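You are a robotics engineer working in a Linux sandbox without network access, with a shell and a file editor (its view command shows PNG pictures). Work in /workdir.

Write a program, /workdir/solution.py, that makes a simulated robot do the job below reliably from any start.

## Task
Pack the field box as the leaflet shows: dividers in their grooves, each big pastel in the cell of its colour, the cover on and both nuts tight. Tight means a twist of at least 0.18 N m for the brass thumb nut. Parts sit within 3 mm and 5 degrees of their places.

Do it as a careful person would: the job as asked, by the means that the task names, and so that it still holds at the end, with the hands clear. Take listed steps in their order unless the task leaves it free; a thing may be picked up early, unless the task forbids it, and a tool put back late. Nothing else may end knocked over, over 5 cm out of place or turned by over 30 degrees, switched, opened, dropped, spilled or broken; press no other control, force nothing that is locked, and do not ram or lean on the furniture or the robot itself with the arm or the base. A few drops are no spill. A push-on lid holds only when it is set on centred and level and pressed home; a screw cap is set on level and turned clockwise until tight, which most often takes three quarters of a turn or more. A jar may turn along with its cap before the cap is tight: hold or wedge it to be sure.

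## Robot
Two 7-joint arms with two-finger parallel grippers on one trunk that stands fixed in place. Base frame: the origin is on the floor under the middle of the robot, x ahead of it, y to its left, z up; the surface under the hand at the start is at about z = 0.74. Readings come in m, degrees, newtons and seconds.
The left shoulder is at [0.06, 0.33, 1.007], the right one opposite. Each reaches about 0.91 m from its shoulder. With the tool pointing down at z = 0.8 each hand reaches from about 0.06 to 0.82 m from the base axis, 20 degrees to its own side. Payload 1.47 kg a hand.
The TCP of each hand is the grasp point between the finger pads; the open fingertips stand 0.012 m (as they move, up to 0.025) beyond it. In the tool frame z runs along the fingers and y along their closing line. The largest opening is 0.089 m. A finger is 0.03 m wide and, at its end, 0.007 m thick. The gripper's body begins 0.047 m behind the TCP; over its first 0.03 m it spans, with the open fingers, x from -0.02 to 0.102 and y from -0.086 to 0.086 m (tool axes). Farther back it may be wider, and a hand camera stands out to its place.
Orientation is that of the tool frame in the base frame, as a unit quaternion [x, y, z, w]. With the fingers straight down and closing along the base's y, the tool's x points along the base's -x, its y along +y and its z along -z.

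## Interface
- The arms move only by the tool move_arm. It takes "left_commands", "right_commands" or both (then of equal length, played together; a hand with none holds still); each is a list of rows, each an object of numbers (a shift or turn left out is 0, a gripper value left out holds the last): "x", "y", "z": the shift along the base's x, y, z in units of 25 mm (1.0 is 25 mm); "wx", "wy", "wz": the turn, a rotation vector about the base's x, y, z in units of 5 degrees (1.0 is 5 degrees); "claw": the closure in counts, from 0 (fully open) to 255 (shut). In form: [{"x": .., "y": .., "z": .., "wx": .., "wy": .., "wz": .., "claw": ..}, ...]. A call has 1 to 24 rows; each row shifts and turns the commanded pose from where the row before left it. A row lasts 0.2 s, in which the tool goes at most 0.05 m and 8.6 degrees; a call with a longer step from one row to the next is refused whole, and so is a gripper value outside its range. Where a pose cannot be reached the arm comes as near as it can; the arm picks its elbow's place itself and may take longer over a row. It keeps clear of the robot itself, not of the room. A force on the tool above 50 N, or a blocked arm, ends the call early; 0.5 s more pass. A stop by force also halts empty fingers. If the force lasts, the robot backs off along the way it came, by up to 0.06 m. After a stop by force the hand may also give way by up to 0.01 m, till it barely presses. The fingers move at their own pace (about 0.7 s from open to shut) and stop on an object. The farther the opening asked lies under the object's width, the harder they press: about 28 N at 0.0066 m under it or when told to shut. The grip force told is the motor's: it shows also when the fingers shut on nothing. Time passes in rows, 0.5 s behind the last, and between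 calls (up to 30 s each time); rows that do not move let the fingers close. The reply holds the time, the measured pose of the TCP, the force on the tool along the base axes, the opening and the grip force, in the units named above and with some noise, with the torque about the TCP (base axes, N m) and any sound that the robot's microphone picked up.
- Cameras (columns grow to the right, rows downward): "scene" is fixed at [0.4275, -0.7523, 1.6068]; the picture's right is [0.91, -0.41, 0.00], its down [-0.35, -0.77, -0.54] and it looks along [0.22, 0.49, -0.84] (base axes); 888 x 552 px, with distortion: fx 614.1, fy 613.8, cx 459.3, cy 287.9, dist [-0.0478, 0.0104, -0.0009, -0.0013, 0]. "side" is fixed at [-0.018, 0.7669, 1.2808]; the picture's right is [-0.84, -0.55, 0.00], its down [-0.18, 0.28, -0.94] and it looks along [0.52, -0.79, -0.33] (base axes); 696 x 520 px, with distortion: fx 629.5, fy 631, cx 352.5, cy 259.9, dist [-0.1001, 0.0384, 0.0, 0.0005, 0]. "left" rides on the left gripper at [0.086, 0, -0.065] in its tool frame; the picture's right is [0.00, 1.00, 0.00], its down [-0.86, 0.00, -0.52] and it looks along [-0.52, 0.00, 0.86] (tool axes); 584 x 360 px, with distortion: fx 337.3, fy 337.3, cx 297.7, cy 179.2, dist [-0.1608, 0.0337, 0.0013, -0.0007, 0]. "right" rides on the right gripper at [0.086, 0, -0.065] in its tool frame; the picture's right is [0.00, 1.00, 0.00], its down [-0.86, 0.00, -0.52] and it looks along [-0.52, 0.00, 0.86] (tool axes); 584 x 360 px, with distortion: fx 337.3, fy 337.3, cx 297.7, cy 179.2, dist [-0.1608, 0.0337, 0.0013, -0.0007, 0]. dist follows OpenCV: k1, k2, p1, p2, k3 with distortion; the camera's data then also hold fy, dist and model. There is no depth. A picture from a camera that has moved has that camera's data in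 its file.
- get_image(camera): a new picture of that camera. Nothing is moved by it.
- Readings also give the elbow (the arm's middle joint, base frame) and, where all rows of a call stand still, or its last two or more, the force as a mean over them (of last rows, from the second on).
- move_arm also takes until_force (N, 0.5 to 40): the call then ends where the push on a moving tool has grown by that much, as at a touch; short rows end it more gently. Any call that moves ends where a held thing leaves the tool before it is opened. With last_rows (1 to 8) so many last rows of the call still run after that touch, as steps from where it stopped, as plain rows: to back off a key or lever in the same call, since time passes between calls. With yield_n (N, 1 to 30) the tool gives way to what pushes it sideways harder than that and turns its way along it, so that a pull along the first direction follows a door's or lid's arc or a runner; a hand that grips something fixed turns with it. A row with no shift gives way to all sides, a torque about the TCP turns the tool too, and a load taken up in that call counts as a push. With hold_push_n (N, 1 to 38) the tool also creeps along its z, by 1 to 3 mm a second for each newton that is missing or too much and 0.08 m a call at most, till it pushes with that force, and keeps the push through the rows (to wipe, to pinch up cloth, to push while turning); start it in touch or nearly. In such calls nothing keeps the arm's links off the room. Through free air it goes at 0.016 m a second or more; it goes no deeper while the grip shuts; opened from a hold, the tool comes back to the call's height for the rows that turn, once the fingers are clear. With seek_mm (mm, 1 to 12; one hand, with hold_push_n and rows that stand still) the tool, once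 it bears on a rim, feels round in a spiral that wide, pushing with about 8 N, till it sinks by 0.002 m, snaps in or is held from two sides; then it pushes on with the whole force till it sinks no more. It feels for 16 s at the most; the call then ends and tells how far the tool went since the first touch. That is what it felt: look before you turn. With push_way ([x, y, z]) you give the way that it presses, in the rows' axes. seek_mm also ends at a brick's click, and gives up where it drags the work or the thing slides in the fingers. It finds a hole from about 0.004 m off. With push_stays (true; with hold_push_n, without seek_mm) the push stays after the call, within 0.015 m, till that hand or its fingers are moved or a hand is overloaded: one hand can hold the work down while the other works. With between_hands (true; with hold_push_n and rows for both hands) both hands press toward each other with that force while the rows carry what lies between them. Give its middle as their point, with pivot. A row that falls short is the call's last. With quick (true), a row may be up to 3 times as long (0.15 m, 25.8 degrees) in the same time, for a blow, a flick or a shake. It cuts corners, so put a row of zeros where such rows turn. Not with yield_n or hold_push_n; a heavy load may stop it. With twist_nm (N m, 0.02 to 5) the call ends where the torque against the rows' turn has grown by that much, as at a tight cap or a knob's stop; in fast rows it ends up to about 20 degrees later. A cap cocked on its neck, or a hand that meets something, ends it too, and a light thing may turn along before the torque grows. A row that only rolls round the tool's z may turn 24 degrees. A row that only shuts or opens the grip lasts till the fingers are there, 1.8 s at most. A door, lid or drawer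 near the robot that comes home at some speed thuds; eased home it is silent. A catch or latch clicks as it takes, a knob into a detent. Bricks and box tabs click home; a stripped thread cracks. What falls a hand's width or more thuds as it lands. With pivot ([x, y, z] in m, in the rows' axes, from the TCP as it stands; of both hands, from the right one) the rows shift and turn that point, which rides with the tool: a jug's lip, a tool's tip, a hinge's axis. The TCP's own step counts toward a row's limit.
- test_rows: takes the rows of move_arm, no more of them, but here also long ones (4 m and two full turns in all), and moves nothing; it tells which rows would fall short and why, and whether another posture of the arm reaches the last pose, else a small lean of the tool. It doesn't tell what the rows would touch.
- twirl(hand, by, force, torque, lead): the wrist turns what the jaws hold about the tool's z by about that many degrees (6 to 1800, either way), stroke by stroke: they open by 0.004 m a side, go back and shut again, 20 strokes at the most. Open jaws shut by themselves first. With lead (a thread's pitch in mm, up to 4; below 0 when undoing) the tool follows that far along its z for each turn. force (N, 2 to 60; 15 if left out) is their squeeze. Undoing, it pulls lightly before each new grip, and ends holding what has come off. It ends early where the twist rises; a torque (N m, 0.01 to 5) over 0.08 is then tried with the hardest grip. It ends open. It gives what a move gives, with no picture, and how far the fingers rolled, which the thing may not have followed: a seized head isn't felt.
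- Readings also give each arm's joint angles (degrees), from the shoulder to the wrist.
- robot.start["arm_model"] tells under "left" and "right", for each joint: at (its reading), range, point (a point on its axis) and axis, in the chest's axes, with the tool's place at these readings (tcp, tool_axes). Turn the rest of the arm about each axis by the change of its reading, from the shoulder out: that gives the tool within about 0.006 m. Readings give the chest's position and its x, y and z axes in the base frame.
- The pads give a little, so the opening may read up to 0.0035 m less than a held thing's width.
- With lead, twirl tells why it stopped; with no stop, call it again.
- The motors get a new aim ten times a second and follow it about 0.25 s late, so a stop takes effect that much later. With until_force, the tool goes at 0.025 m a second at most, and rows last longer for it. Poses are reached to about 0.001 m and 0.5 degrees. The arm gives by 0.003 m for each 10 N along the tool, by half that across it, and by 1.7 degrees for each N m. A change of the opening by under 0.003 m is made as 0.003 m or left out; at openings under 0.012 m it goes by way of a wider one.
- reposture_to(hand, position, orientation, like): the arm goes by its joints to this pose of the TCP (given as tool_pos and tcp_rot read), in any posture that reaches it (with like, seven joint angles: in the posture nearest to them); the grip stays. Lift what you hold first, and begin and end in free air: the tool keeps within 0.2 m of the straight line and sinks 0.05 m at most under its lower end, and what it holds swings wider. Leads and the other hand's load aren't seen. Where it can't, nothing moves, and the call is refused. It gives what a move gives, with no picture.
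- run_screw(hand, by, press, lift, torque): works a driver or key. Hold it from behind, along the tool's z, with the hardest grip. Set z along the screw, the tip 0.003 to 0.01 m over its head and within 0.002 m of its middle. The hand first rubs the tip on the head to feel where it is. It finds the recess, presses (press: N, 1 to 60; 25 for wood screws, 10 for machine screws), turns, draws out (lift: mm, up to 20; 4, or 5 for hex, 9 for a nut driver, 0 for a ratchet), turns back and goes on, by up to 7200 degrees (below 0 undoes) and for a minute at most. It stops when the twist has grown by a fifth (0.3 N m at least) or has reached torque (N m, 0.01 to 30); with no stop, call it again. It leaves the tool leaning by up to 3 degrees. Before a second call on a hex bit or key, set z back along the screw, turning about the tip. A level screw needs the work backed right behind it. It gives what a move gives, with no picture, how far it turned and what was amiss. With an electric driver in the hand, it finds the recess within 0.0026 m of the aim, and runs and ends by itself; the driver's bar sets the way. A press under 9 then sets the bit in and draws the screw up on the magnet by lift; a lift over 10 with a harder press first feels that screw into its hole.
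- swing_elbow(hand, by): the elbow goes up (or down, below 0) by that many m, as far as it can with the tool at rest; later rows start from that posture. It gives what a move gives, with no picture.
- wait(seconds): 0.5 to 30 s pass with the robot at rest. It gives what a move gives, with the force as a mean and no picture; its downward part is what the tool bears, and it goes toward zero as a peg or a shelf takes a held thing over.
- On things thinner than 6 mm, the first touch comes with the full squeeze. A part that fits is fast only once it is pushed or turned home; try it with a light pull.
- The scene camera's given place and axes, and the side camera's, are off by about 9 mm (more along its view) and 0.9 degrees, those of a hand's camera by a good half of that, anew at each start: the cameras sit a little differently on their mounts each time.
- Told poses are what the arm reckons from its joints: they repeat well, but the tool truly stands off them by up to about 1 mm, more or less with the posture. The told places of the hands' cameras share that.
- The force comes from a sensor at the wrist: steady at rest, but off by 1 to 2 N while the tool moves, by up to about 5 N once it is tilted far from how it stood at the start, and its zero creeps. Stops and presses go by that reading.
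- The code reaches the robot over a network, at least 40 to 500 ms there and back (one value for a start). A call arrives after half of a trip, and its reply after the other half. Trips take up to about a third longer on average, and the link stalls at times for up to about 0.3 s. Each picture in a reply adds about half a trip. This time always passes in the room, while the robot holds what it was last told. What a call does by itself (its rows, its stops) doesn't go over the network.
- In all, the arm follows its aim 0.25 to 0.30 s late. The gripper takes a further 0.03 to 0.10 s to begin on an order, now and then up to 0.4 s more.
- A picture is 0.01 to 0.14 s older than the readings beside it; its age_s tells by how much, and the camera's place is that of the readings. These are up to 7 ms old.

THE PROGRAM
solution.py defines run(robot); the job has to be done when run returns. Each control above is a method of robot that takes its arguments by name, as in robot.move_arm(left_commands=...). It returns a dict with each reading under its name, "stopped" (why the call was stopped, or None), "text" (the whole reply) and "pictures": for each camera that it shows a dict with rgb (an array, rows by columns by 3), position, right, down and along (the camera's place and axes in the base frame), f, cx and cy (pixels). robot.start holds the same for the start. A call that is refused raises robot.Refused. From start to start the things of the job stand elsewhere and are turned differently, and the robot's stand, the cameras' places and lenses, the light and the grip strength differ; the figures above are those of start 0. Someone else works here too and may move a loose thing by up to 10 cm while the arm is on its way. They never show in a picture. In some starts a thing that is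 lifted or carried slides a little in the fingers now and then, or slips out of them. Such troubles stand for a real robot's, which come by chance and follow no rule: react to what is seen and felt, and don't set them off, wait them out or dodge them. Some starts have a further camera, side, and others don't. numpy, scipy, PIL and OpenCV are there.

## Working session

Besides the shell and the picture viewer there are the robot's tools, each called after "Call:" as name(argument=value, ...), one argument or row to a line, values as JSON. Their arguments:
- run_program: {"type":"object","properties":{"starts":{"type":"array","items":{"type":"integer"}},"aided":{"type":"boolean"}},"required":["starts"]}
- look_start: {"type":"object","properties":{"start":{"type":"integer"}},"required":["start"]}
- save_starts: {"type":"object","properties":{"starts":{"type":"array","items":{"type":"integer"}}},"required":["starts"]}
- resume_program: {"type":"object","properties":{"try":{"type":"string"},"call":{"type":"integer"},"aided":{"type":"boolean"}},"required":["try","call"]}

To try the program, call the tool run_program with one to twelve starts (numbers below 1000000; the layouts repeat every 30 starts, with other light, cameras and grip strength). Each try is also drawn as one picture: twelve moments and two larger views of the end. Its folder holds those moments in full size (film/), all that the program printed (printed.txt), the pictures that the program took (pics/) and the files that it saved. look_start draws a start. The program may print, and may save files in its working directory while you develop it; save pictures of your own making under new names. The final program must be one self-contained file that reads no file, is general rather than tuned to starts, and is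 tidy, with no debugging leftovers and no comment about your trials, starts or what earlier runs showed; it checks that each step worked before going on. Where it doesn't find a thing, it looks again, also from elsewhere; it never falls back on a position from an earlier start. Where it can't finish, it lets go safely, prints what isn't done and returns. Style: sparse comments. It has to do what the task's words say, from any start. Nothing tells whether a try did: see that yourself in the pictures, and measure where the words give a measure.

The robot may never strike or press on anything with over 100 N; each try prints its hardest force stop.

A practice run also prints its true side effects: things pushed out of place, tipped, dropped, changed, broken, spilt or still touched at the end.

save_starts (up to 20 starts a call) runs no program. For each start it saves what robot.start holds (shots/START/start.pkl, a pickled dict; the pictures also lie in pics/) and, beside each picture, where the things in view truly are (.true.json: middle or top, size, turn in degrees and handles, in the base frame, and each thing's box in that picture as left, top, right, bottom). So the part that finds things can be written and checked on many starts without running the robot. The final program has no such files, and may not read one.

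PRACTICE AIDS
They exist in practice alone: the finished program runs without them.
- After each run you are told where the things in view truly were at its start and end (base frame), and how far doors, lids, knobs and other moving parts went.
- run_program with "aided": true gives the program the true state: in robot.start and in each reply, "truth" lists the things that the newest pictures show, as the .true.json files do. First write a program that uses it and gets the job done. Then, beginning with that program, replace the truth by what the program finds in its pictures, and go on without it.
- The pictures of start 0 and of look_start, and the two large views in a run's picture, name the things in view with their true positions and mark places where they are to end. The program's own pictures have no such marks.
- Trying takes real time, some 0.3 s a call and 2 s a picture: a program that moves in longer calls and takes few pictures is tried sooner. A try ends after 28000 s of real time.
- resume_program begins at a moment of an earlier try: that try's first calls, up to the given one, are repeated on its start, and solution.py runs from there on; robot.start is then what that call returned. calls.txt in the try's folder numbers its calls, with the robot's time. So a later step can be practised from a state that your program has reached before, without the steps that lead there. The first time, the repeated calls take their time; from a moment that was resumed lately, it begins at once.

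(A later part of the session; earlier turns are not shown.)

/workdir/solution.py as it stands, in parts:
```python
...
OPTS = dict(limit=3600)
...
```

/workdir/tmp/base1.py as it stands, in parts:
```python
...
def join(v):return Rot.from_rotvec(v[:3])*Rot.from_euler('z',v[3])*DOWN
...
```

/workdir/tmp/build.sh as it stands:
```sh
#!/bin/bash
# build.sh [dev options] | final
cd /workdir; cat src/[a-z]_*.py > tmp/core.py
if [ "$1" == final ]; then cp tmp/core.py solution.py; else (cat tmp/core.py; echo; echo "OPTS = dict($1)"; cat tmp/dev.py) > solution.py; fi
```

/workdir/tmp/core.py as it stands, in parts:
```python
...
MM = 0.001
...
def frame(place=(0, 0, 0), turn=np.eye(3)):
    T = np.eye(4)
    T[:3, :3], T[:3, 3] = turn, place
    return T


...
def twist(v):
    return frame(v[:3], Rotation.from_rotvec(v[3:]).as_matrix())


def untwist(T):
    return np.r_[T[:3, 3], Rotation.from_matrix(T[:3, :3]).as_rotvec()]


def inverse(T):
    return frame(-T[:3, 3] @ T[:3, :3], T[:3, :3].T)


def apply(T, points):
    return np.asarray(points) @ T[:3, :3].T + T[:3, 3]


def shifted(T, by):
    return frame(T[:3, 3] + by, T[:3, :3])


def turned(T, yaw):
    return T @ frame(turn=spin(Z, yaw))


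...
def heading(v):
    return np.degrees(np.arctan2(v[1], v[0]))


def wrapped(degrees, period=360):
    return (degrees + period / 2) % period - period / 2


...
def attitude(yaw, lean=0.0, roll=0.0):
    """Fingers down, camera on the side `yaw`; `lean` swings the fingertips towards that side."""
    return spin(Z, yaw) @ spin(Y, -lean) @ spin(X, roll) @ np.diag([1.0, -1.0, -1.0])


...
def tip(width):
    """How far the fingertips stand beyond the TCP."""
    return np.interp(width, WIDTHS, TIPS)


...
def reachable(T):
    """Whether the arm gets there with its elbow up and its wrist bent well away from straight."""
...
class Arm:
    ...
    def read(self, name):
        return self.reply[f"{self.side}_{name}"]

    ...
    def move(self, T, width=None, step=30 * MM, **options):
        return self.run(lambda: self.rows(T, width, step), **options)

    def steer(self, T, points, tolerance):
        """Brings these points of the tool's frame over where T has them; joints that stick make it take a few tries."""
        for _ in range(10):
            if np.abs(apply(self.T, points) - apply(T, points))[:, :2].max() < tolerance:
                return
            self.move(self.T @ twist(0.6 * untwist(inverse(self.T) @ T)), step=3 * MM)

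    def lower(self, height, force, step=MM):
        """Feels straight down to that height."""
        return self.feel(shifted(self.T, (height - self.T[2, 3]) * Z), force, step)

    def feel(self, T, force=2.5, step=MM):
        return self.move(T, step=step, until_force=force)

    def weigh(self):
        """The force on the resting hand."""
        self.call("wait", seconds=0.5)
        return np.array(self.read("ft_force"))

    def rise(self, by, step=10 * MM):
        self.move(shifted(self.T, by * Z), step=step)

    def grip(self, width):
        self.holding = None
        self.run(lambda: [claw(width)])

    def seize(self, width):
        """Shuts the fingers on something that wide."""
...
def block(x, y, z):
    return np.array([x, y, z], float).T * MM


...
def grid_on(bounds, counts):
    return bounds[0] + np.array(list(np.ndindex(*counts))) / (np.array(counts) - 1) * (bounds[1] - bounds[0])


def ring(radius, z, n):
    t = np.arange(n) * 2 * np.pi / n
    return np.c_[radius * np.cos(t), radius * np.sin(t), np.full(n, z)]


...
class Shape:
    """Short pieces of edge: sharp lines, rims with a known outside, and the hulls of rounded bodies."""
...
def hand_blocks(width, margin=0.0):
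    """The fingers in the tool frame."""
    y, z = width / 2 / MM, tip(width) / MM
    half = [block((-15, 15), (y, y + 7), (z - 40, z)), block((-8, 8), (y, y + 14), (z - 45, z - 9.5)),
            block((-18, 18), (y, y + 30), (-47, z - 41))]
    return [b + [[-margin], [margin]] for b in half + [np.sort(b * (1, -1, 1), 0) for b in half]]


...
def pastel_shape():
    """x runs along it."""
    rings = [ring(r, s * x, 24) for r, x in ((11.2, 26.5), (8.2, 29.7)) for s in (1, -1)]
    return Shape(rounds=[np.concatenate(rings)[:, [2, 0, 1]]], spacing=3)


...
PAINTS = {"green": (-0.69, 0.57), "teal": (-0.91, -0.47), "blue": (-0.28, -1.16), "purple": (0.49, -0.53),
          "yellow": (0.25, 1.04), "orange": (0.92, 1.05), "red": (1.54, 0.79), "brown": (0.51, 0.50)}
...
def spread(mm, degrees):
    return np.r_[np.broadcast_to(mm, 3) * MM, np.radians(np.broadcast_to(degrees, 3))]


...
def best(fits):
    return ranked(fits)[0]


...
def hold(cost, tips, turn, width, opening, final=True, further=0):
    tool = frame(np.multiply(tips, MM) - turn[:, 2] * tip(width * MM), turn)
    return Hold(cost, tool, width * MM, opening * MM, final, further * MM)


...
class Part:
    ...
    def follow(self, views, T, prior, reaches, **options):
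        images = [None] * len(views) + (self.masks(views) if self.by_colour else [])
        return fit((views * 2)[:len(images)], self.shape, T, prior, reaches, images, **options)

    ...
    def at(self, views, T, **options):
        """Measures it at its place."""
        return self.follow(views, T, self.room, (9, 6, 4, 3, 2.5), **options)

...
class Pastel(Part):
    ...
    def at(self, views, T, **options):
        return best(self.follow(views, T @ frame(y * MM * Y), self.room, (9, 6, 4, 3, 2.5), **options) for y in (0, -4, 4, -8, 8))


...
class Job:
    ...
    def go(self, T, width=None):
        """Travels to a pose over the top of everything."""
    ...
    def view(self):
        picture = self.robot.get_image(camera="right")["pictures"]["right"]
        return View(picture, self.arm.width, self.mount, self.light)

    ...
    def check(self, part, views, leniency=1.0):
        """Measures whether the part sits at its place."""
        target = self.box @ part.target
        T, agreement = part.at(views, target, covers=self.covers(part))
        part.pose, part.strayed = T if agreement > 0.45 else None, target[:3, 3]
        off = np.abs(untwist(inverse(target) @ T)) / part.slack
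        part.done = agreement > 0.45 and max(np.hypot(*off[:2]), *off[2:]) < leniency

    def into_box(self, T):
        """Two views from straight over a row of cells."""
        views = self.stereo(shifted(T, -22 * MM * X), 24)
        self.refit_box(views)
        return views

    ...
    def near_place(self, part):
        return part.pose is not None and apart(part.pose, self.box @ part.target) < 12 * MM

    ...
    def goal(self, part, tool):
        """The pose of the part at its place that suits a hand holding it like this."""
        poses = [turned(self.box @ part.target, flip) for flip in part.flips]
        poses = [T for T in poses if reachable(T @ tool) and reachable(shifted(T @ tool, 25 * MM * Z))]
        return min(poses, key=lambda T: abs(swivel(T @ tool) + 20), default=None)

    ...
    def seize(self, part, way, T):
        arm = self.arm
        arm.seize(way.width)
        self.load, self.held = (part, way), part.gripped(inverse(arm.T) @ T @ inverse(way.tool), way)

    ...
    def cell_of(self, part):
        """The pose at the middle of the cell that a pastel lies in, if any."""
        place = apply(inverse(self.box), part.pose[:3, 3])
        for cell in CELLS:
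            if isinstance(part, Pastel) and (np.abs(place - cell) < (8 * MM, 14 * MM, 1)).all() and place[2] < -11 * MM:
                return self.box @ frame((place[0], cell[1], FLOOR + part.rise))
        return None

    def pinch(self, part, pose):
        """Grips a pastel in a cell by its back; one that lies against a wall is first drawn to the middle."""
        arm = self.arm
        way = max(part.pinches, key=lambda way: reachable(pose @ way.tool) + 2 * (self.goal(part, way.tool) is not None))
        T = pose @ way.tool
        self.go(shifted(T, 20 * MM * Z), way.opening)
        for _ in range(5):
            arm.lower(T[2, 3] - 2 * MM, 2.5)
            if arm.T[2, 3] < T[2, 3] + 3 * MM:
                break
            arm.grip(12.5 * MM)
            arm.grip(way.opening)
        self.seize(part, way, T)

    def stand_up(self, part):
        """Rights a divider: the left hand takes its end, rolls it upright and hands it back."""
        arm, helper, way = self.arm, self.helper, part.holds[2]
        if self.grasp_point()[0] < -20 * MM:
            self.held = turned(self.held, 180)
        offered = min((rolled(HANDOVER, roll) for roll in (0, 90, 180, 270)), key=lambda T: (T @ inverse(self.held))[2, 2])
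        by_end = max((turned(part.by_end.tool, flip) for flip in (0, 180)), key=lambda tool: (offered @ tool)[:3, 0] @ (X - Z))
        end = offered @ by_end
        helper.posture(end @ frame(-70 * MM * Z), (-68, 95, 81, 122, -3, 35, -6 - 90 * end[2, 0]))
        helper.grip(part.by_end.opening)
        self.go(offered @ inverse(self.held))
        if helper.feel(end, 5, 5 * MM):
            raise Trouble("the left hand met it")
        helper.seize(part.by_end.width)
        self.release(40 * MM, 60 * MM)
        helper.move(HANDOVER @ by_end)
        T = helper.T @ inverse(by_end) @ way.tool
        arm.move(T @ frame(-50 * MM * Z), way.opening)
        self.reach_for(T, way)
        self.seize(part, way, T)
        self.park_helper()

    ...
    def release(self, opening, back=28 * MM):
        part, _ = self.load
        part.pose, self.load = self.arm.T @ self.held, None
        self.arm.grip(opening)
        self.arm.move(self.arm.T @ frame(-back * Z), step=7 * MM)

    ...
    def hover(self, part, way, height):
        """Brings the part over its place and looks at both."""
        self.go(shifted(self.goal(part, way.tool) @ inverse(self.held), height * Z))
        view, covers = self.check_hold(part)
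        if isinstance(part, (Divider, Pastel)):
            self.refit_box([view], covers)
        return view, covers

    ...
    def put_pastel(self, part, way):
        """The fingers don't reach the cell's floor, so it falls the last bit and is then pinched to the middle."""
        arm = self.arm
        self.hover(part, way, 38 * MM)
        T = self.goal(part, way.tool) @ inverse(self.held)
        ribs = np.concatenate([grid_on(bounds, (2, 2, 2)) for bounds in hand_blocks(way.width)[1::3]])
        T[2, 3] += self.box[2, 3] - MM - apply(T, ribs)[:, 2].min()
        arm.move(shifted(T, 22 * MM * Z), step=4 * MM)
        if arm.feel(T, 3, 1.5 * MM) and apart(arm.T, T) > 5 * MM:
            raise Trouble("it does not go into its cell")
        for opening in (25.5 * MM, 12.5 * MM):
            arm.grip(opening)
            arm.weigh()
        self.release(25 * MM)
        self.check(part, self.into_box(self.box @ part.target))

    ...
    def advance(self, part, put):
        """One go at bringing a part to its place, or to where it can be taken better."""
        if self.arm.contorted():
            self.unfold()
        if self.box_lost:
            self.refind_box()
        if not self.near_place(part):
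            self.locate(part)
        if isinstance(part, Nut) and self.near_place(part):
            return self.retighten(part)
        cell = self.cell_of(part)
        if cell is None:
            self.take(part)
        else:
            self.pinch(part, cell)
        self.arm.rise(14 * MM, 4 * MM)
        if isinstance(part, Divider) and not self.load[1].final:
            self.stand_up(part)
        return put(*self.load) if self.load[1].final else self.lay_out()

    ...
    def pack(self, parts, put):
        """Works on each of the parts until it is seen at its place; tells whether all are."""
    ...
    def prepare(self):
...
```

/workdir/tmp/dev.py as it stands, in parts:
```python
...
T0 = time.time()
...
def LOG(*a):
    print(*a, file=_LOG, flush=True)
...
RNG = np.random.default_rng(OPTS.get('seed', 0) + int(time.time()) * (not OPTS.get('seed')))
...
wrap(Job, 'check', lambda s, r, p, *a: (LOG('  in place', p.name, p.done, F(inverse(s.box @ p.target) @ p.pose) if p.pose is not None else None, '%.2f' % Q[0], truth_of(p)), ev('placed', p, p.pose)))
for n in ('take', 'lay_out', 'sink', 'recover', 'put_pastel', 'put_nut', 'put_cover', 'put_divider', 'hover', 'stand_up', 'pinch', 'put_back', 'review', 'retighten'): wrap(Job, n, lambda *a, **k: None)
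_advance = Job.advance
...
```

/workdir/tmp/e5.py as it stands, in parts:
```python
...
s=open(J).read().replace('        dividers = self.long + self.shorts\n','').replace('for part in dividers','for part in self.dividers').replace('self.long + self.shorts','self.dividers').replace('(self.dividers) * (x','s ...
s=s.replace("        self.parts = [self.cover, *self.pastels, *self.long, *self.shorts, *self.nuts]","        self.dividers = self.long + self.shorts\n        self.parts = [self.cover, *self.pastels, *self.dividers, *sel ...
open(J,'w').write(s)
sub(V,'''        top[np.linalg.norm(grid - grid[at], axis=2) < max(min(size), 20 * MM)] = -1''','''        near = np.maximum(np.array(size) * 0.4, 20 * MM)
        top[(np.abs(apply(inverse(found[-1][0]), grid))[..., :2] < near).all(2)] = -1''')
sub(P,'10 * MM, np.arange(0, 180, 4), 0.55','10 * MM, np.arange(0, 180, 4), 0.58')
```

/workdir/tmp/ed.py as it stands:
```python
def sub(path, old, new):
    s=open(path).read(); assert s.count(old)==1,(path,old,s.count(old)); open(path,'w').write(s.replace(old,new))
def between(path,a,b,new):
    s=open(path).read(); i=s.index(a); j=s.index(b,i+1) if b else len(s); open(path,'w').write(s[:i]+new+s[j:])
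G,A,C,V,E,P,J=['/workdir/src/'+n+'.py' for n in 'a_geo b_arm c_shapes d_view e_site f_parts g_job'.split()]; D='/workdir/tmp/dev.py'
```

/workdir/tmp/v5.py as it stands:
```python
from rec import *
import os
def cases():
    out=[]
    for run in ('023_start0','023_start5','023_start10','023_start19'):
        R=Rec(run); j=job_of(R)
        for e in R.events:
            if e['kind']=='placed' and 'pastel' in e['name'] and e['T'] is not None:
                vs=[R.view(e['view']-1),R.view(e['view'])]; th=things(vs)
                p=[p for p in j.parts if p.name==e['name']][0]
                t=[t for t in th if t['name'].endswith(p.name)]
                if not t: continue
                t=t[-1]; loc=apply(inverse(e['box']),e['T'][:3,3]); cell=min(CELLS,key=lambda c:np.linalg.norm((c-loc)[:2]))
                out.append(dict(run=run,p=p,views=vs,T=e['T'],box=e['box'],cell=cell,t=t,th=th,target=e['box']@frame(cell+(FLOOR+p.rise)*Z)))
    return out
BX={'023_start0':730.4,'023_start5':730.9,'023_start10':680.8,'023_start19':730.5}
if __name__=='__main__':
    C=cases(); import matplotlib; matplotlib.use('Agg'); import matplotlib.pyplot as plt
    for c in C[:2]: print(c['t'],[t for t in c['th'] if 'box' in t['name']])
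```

```bash
cd /workdir/tmp; python3 - <<'E'
from ed import *
between(C,'def pastel_shape','def nut_shape','''def pastel_shape():
    """x runs along it; its back is flattened."""
    rings = [ring(r, s * x, 24) for r, x in ((11, 26), (8, 29)) for s in (1, -1)]
    return Shape(rounds=[np.minimum(np.concatenate(rings)[:, [2, 0, 1]], (99, 99, 10))], spacing=3)


''')
E
cat > v8.py <<'E'
from v5 import *
C=cases()
for px,starts in ((4,(0,)),(12,(0,)),(12,(0,3,-3))):
    E=[]
    for c in C:
        p=c['p']; room=spread((px,3,.5),(.01,.01,6)); p.room=room
        T,q=p.at(c['views'],c['target'])
        if len(starts)>1: T,q=best(p.follow(c['views'],T@frame(x*MM*X),room,(5,4,3,2.5)) for x in starts)
        E.append([(T[0,3]-c['t']['centre'][0])*1e3,(T[1,3]-c['t']['centre'][1])*1e3,wrapped(heading(T[:3,0])-c['t']['yaw'],180),q,c['t']['centre'][0]*1e3-BX[c['run']]-c['cell'][0]*1e3])
    E=np.array(E); runs=np.array([c['run'] for c in C]); m=[E[runs==r,:2].mean(0) for r in BX]
    for r,k in zip(BX,m): E[runs==r,:2]-=k
    print(px,starts,'mean',np.round(m,1).tolist(),'sd',E[:,:3].std(0).round(2),'max',np.abs(E[:,:3]).max(0).round(1),'q %.2f min %.2f'%(E[:,3].mean(),E[:,3].min()),'slope %.2f'%np.polyfit(E[:,4],E[:,0],1)[0],flush=True)
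for n in PAINTS: print(n,np.round([e[0] for e,c in zip(E,C) if n in c['p'].name],1))
E
OMP_NUM_THREADS=1 python3 v8.py
cat > x_tidy.py <<'E'
def put_pastel(s, part, way):
    arm = s.arm; target = s.box @ part.target; out = []
    def tr(tag):
        s.view(); t = [t for t in s.robot.truth if t['name'].endswith(part.name)]
        if not t: return out.append(tag + ' unseen')
        t = t[0]; d = (t['centre'] - target[:3, 3]) * 1e3
        out.append('%s w%.1f z%.1f hy%.1f (%.1f %.1f y%.0f t%.0f)' % (tag, arm.width * 1e3, arm.T[2, 3] * 1e3, (arm.T[1, 3] - target[1, 3]) * 1e3, d[0], d[1], wrapped(t['yaw'], 180), t['tilt'])); return d
    s.hover(part, way, 38 * MM)
    T = s.goal(part, way.tool) @ inverse(s.held)
    ribs = np.concatenate([grid_on(bounds, (2, 2, 2)) for bounds in hand_blocks(way.width)[1::3]])
    T[2, 3] += s.box[2, 3] - MM - apply(T, ribs)[:, 2].min()
    arm.move(shifted(T, 22 * MM * Z), step=4 * MM); arm.steer(shifted(T, 22 * MM * Z), apply(s.held, block((-30, 30), (0, 0), (0, 0))), .4 * MM)
    arm.feel(T, 3, 1.5 * MM); tr('held')
    arm.grip(26 * MM); arm.weigh(); s.load = None; tr('drop')
    shift, lean = next((sh, l) for l in (0, 1, 2, 4, 6) for sh in (0, -8, -16) if reachable(target @ hold(0, (sh, 0, 6), attitude(0, l), 19, 24).tool))
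    G = target @ hold(0, (shift, 0, 6), attitude(0, lean), 19, 24).tool
    arm.grip(23 * MM)
    arm.move(shifted(G, 3 * MM * Z), step=3 * MM); arm.steer(shifted(G, 3 * MM * Z), block((-15, 15), (0, 0), (25, 25)), .4 * MM)
    arm.lower(G[2, 3] - 3 * MM, 2.5); tr('flat %d %d' % (shift, lean))
    k = s.pastels.index(part)
    arm.grip((18, 16)[k % 2] * MM); arm.weigh(); tr('sq F%.1f' % arm.read('ft_force')[2])
    arm.grip(23 * MM); d = tr('open')
    arm.grip((18, 16)[k % 2] * MM); x0 = arm.T[0, 3]
    by = 3 * MM * (-1 if d is not None and d[0] > 0 else 1)
    arm.move(shifted(arm.T, by * X), step=MM); arm.weigh(); tr('drag %.1f F%s' % ((arm.T[0, 3] - x0) * 1e3, arm.read('ft_force')))
    arm.grip(23 * MM); arm.rise(28 * MM, 7 * MM); tr('end')
    LOG('TIDY', part.name, '\n      '.join(out)); part.pose = target; part.done = True
Job.put_pastel = put_pastel
def work(s):
    s.prepare(); s.pack(s.pastels, s.put_pastel)
Job.work = work
E
cd ..; bash tmp/build.sh "limit=1200, test='x_tidy', state='023_start5/state_197'"
```

```text
4 (0,) mean [[-0.9, -0.1], [-0.6, 1.1], [-0.2, 0.7], [-0.5, -0.7]] sd [0.52 0.4  0.68] max [1.3 1.5 2. ] q 0.62 min 0.51 slope -0.19
12 (0,) mean [[-0.9, -0.1], [-0.6, 1.1], [-0.2, 0.7], [-0.5, -0.7]] sd [0.52 0.4  0.67] max [1.4 1.5 1.9] q 0.62 min 0.50 slope -0.19
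12 (0, 3, -3) mean [[-1.0, -0.1], [-0.6, 1.1], [-0.2, 0.7], [-0.6, -0.7]] sd [0.54 0.39 0.64] max [1.4 1.5 2.2] q 0.62 min 0.51 slope -0.19
green [ 0.5  0.7  0.2 -0.2 -0.6  0.3  0.3  0.3 -0.2]
teal [ 0.4 -0.5 -0.5  0.  -0.3  0.4  0.9  0.   0.2 -0.3  0.6]
blue [ 0.2  0.1  0.5  0.6 -0.5  0.5 -0.1  0.6  0.1 -0.1  0.  -0.5  0.1]
purple [-0.3  0.   0.2  0.4 -0.6 -0.8 -0.7 -0.8 -0.6 -0.5  0.7 -0.1 -0.4]
yellow [-0.2  0.1 -0.1 -0.1 -0.6  0.5  0.2  0.1 -0.2 -0.7 -0.8]
orange [-0.7 -0.7 -0.4  1.4  1.   0.9  0.6  0.6  0.6  0.7  0.5]
red [ 0.1  0.1 -0.8 -0.5 -1.4 -0.3 -1.1 -0.  -0.9 -0.3 -0.5 -0.5 -0.8 -0.9]
brown [ 0.6  0.6  0.2  0.5  0.2  0.3 -0.  -0.  -0.2  1.   0.8  0.6]
```

Call:
resume_program(
  try="023_start5",
  call=197,
  aided=true,
)

```text
start 5: the program ran to its end; ended at 901 s after 372 calls; force stops 0; side effects: none; picture: runs/024_start5/film.png
truly, at the start (base frame, m): long divider middle [0.598, -0.2, 0.763], turned -90.0 degrees; short divider middle [0.613, 0.06, 0.763], turned -90.0 degrees; short divider middle [0.555, 0.06, 0.763], turned -90.0 degrees; short divider middle [0.568, -0.46, 0.763], turned -90.0 degrees; big yellow pastel middle [0.668, -0.484, 0.761], turned 0.0 degrees; big orange pastel middle [0.729, -0.549, 0.761], turned 84.0 degrees; big red pastel middle [0.668, -0.37, 0.761], turned 0.0 degrees; big brown pastel middle [0.768, -0.427, 0.761], turned 0.0 degrees; big green pastel middle [0.506, -0.422, 0.759], turned -176.0 degrees; big teal pastel middle [0.603, -0.325, 0.761], turned -169.0 degrees; big blue pastel middle [0.768, -0.484, 0.761], turned 0.0 degrees; big purple pastel middle [0.668, -0.427, 0.761], turned 0.0 degrees; field box cover middle [0.741, 0.055, 0.767], turned -90.0 degrees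; brass thumb nut middle [0.515, -0.021, 0.758], turned -76.0 degrees; brass thumb nut middle [0.517, -0.327, 0.758], turned -5.0 degrees; packing board middle [0.673, -0.2, 0.749], turned -90.0 degrees
truly, at the end (base frame, m): long divider middle [0.731, -0.199, 0.771], turned 90.0 degrees; short divider middle [0.731, -0.156, 0.771], turned -180.0 degrees; short divider middle [0.73, -0.199, 0.771], turned -180.0 degrees; short divider middle [0.731, -0.243, 0.771], turned 0.0 degrees; big yellow pastel middle [0.693, -0.135, 0.769], turned -1.0 degrees; big orange pastel middle [0.696, -0.178, 0.769], turned 178.0 degrees; big red pastel middle [0.696, -0.219, 0.769], turned -1.0 degrees; big brown pastel middle [0.694, -0.267, 0.77], turned 1.0 degrees; big green pastel middle [0.767, -0.131, 0.769], turned 0.0 degrees; big teal pastel middle [0.769, -0.179, 0.769], turned 179.0 degrees; big blue pastel middle [0.764, -0.221, 0.769], turned 2.0 degrees; big purple pastel middle [0.766, -0.264, 0.77], turned 0.0 degrees; field box cover middle [0.741, 0.055, 0.767], turned -90.0 degrees; brass thumb nut middle [0.515, -0.021, 0.758], turned -76.0 degrees; brass thumb nut middle [0.517, -0.327, 0.758], turned -5.0 degrees; walnut field box middle [0.731, -0.199, 0.777], turned -90.0 degrees
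Not done: cover, nut, nut
```

```bash
cd /workdir; grep -A7 TIDY runs/024_start5/log.txt | grep -v "^--" | grep -v "^==" | cut -c1-120; grep -E "located|held \[" runs/024_start5/log.txt | cut -c1-150
```

```text
TIDY green pastel held w22.0 z802.0 hy-0.1 (0.2 -0.8 y-1 t7)
      drop w25.5 z801.9 hy-0.4 (0.2 1.2 y-1 t4)
      flat -16 1 w22.4 z802.0 hy-0.5 (0.2 1.2 y0 t0)
      sq F-0.3 w17.5 z802.0 hy-0.4 (0.2 1.2 y0 t0)
      open w22.4 z802.0 hy-0.4 (0.2 1.2 y0 t0)
      drag -3.2 F[0.3, 0.3, -0.3] w17.5 z802.0 hy-0.4 (0.2 1.2 y0 t0)
      end w22.8 z829.9 hy-0.3 (0.2 1.2 y0 t0)
TIDY teal pastel held w22.4 z801.2 hy-0.0 (0.2 -0.5 y0 t0)
      drop w25.5 z801.1 hy-0.2 (2.2 -2.5 y-1 t0)
      flat -8 0 w22.8 z801.0 hy-0.2 (2.2 -2.5 y-1 t0)
      sq F-0.3 w16.7 z801.1 hy-0.2 (2.2 -2.5 y-1 t0)
      open w22.8 z801.1 hy-0.2 (2.2 -2.5 y-1 t0)
      drag -3.0 F[0.1, 0.2, -0.3] w15.6 z801.2 hy-0.0 (2.2 -2.5 y-1 t0)
      end w22.8 z829.3 hy-0.2 (2.2 -2.5 y-1 t0)
TIDY blue pastel held w22.8 z801.0 hy-0.2 (-1.0 -0.8 y-1 t0)
      drop w25.1 z801.0 hy-0.3 (-3.0 -0.8 y2 t0)
      flat 0 0 w22.0 z801.1 hy0.4 (-3.0 -0.8 y2 t0)
      sq F-0.4 w17.9 z801.2 hy0.5 (-3.0 -0.8 y2 t0)
      open w23.2 z801.3 hy-0.7 (-3.0 -0.8 y2 t0)
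      drag 3.0 F[0.2, 0.0, -0.8] w17.9 z801.2 hy-0.5 (-3.0 -0.8 y2 t0)
      end w23.2 z829.2 hy-0.1 (-3.0 -0.8 y2 t0)
TIDY purple pastel held w22.0 z802.0 hy0.0 (0.1 -0.8 y1 t2)
      drop w25.1 z802.0 hy0.0 (-0.9 0.2 y0 t29)
      flat 0 0 w22.4 z802.2 hy-0.3 (-0.9 0.2 y0 t29)
      sq F-0.9 w16.3 z802.3 hy-0.3 (-0.9 0.2 y0 t29)
      open w23.2 z802.2 hy-0.3 (-0.9 0.2 y0 t29)
      drag 2.6 F[0.1, 0.3, -0.4] w16.3 z802.1 hy-0.3 (-0.9 0.2 y0 t29)
      end w23.2 z829.6 hy0.1 (-0.9 0.2 y0 t29)
TIDY yellow pastel held w22.4 z802.3 hy0.1 (-0.4 -0.7 y0 t3)
      drop w25.8 z802.6 hy-0.2 (-0.4 -4.7 y0 t0)
      flat 0 0 w23.2 z802.2 hy-0.4 (-1.4 -2.7 y-1 t0)
      sq F-0.9 w17.9 z802.3 hy-0.3 (-1.4 -2.7 y-1 t0)
      open w23.2 z802.2 hy-0.3 (-1.4 -2.7 y-1 t0)
      drag 2.7 F[0.4, -0.1, -1.0] w17.9 z802.6 hy-0.3 (-1.4 -2.7 y-1 t0)
      end w23.2 z829.9 hy-0.4 (-1.4 -2.7 y-1 t0)
TIDY orange pastel held w22.8 z801.1 hy-0.0 (1.3 -0.7 y0 t0)
      drop w25.1 z801.1 hy-0.2 (1.3 -1.7 y-2 t0)
      flat 0 0 w22.0 z800.9 hy0.6 (1.3 -1.7 y-2 t0)
      sq F-0.8 w16.0 z801.0 hy0.6 (1.3 -1.7 y-2 t0)
      open w23.2 z801.0 hy0.5 (1.3 -1.7 y-2 t0)
      drag -3.5 F[0.4, 0.1, -1.0] w16.0 z801.0 hy0.6 (1.3 -1.7 y-2 t0)
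      end w23.2 z828.6 hy0.2 (1.3 -1.7 y-2 t0)
TIDY red pastel held w22.0 z801.3 hy-0.7 (0.1 -1.6 y0 t0)
      drop w25.1 z801.5 hy-0.7 (1.1 1.4 y-1 t29)
      flat 0 0 w22.4 z801.4 hy0.6 (1.1 1.4 y-1 t29)
      sq F-0.9 w18.2 z801.4 hy0.7 (1.1 1.4 y-1 t29)
      open w23.2 z801.4 hy0.6 (1.1 1.4 y-1 t29)
      drag -3.2 F[0.0, 0.2, -0.9] w18.2 z801.5 hy0.8 (1.1 1.4 y-1 t29)
      end w23.2 z829.3 hy0.1 (1.1 1.4 y-1 t29)
TIDY brown pastel held w22.8 z802.1 hy-0.3 (-0.1 -0.7 y-1 t0)
      drop w24.7 z802.1 hy-0.3 (-1.1 -2.7 y1 t28)
      flat 0 0 w22.0 z802.3 hy-0.6 (-1.1 -2.7 y1 t28)
      sq F-0.7 w16.0 z802.4 hy-0.6 (-1.1 -2.7 y1 t28)
      open w22.8 z802.3 hy-0.6 (-1.1 -2.7 y1 t28)
      drag 2.6 F[0.1, 0.4, -0.8] w16.0 z802.7 hy-0.4 (-1.1 -2.7 y1 t28)
      end w22.8 z830.3 hy-0.6 (-1.1 -2.7 y1 t28)
END t=900 cpu=11 ['cover', 'nut', 'nut']
  located green pastel (505.8 -420.8 758.6 y5.0 p20.1 t20.1)  ERR(-0.2 1.2 -0.4 y1.0 tilt22)
  located green pastel (542.3 -244.3 760.3 y89.5 p-0.0 t0.0)  ERR(0.3 0.7 -0.7 y0.5 tilt0)
   held [0.0 -0.0 -0.0|0.0 -0.0 0.0] 0.55  ERR(-0.0 0.6 -1.5 y0.9 tilt7)
  located teal pastel (603.6 -323.7 760.4 y10.3 p-0.0 t0.0)  ERR(0.6 1.3 -0.6 y-0.7 tilt0)
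   held [0.0 0.0 -0.0|-0.0 0.0 0.0] 0.53  ERR(0.2 0.7 -0.4 y0.1 tilt0)
  located blue pastel (768.7 -482.5 760.5 y0.9 p0.0 t0.0)  ERR(0.7 1.5 -0.5 y0.9 tilt0)
   held [0.0 -0.0 -0.0|0.0 0.0 -0.0] 0.33  ERR(1.2 1.1 -0.4 y0.9 tilt0)
  located purple pastel (668.6 -425.7 760.4 y0.2 p-0.0 t0.0)  ERR(0.6 1.3 -0.6 y0.2 tilt0)
   held [0.0 -0.0 -0.0|-0.0 0.0 0.0] 0.46  ERR(-0.5 0.4 -1.0 y-0.8 tilt2)
  located yellow pastel (669.1 -482.8 760.3 y0.2 p-0.0 t0.0)  ERR(1.1 1.2 -0.7 y0.2 tilt0)
   held [0.0 0.0 -0.0|-0.0 0.0 0.0] 0.58  ERR(0.7 0.9 -1.2 y0.6 tilt0)
  located orange pastel (729.9 -546.8 760.0 y83.7 p0.0 t0.0)  ERR(0.9 2.2 -1.0 y-0.3 tilt0)
   held [0.0 0.0 -0.0|-0.0 0.0 -0.0] 0.46  ERR(-1.3 0.7 -1.1 y0.3 tilt0)
  located red pastel (668.6 -368.9 760.5 y0.1 p-0.0 t0.0)  ERR(0.6 1.1 -0.5 y0.1 tilt0)
   held [0.0 -0.0 -0.0|0.0 0.0 0.0] 0.49  ERR(0.0 0.3 -0.3 y0.2 tilt0)
  located brown pastel (768.5 -425.6 760.4 y0.8 p-0.0 t0.0)  ERR(0.5 1.4 -0.6 y0.8 tilt0)
   held [0.0 0.0 -0.0|-0.0 -0.0 0.0] 0.57  ERR(0.5 0.4 -0.8 y0.5 tilt0)
```

```bash
cd /workdir/tmp; python3 - <<'E'
from ed import *
between(J,'    def pinch(self','    def stand_up','''    def straddle(self, part, pose):
        """Sinks the fingers on both sides of a pastel in a cell; one that lies against a wall is drawn to the middle."""
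        arm = self.arm
        way = max(part.pinches, key=lambda way: reachable(pose @ way.tool) + 2 * (self.goal(part, way.tool) is not None))
        T = pose @ way.tool
        self.go(shifted(T, 15 * MM * Z), 18 * MM)
        arm.steer(shifted(T, 15 * MM * Z), [tip(way.width) * Z], 0.4 * MM)
        arm.lower(T[2, 3] + 8 * MM, 2.5, 2 * MM)
        for squeeze in (17, 15, 13, 12, 12):
            arm.grip(way.opening)
            arm.lower(T[2, 3] - 2 * MM, 2.5)
            if arm.T[2, 3] < T[2, 3] + 1.5 * MM:
                break
            arm.grip(squeeze * MM)
        return way, T

    def nudge(self, part, pose):
        """Pinches a pastel in its own cell and shifts it to the middle, a bit beyond since it tends to roll back."""
        arm, target = self.arm, self.box @ part.target
        x, y, _, _, _, yaw = untwist(inverse(target) @ min((turned(part.pose, flip) for flip in part.flips), key=lambda T: -T[0, 0]))
        way, _ = self.straddle(part, pose)
        arm.grip(17.5 * MM)
        beyond = np.clip(y / 2, -MM, MM) * (abs(y) < 3.5 * MM)
        T = target @ twist((-x, -beyond, MM, 0, 0, -np.clip(yaw, -0.05, 0.05))) @ inverse(target) @ arm.T
        arm.move(T, step=MM)
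        arm.steer(T, [tip(way.width) * Z], 0.4 * MM)
        arm.grip(24 * MM)
        arm.rise(28 * MM, 7 * MM)
        self.check(part, self.into_box(target))

''')
sub(J,'''        else:
            self.pinch(part, cell)
''','''        elif self.near_place(part):
            return self.nudge(part, cell)
        else:
            self.seize(part, *self.straddle(part, cell))
''')
sub(J,'''        for opening in (25.5 * MM, 12.5 * MM):
            arm.grip(opening)
            arm.weigh()
        self.release(25 * MM)''','''        self.release(25.5 * MM)''')
sub(J,'''so it falls the last bit and is then pinched to the middle.''','''so it falls the last bit.''')
sub(J,'''        arm.move(shifted(T, 22 * MM * Z), step=4 * MM)
''','''        arm.move(shifted(T, 22 * MM * Z), step=4 * MM)
        arm.steer(shifted(T, 22 * MM * Z), [self.held[:3, 3]], 0.5 * MM)
''')
sub(D,"'pinch', ","'straddle', 'nudge', ")
E
cat > x_tidy.py <<'E'
def work(s):
    s.prepare(); arm = s.arm
    for k, part in enumerate(s.pastels * 2):
        if time.time() - T0 > OPTS['limit']: break
        target = s.box @ part.target; out = []
        def tr(tag, look=True):
            if look: s.view()
            t = [t for t in s.robot.truth if t['name'].endswith(part.name)]
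            if not t: return out.append(tag + ' unseen')
            t = t[0]; d = (t['centre'] - target[:3, 3]) * 1e3 + (0, .7, 0)
            out.append('%s w%.1f z%.1f hy%.1f (%.1f %.1f y%.0f t%.0f)' % (tag, arm.width * 1e3, arm.T[2, 3] * 1e3, (arm.T[1, 3] - target[1, 3]) * 1e3, d[0], d[1], wrapped(t['yaw'], 180), t['tilt'])); return d
        s.check(part, s.into_box(target)); tr('start', False)
        if part.done:
            way, T = s.straddle(part, s.cell_of(part)); arm.grip(0); z = arm.T[2, 3]
            h = (8, 5)[k % 2]
            arm.move(shifted(arm.T, (RNG.uniform(-.002, .002), 0, h * MM)), step=2 * MM); tr('up%d' % h); arm.grip(25.5 * MM); arm.weigh(); tr('drop')
            arm.rise(.02); s.check(part, s.into_box(target))
        for n in range(3):
            _g = Arm.grip
            def grip(a, w):
                if abs(w - .024) < 1e-6: tr('moved')
                _g(a, w)
                if abs(w - .0175) < 1e-6: tr('pinched')
            Arm.grip = grip
            try: s.nudge(part, s.cell_of(part))
            finally: Arm.grip = _g
            tr('END %s' % part.done, False)
            if part.done: break
        LOG('TIDY', part.name, '\n      T '.join(out))
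Job.work = work
E
cd ..; grep -n "^== " runs/024_start5/log.txt | tail -2; tail -3 runs/024_start5/calls.txt | cut -c1-150; ls runs/024_start5/*.pkl | tail -3
```

```text
137:== red pastel call 477 t=776 real=859
158:== brown pastel call 525 t=841 real=953
567 898.5 s move_arm
568 900.5 s move_arm
569 900.8 s get_image
runs/024_start5/state_438.pkl
runs/024_start5/state_477.pkl
runs/024_start5/state_525.pkl
```

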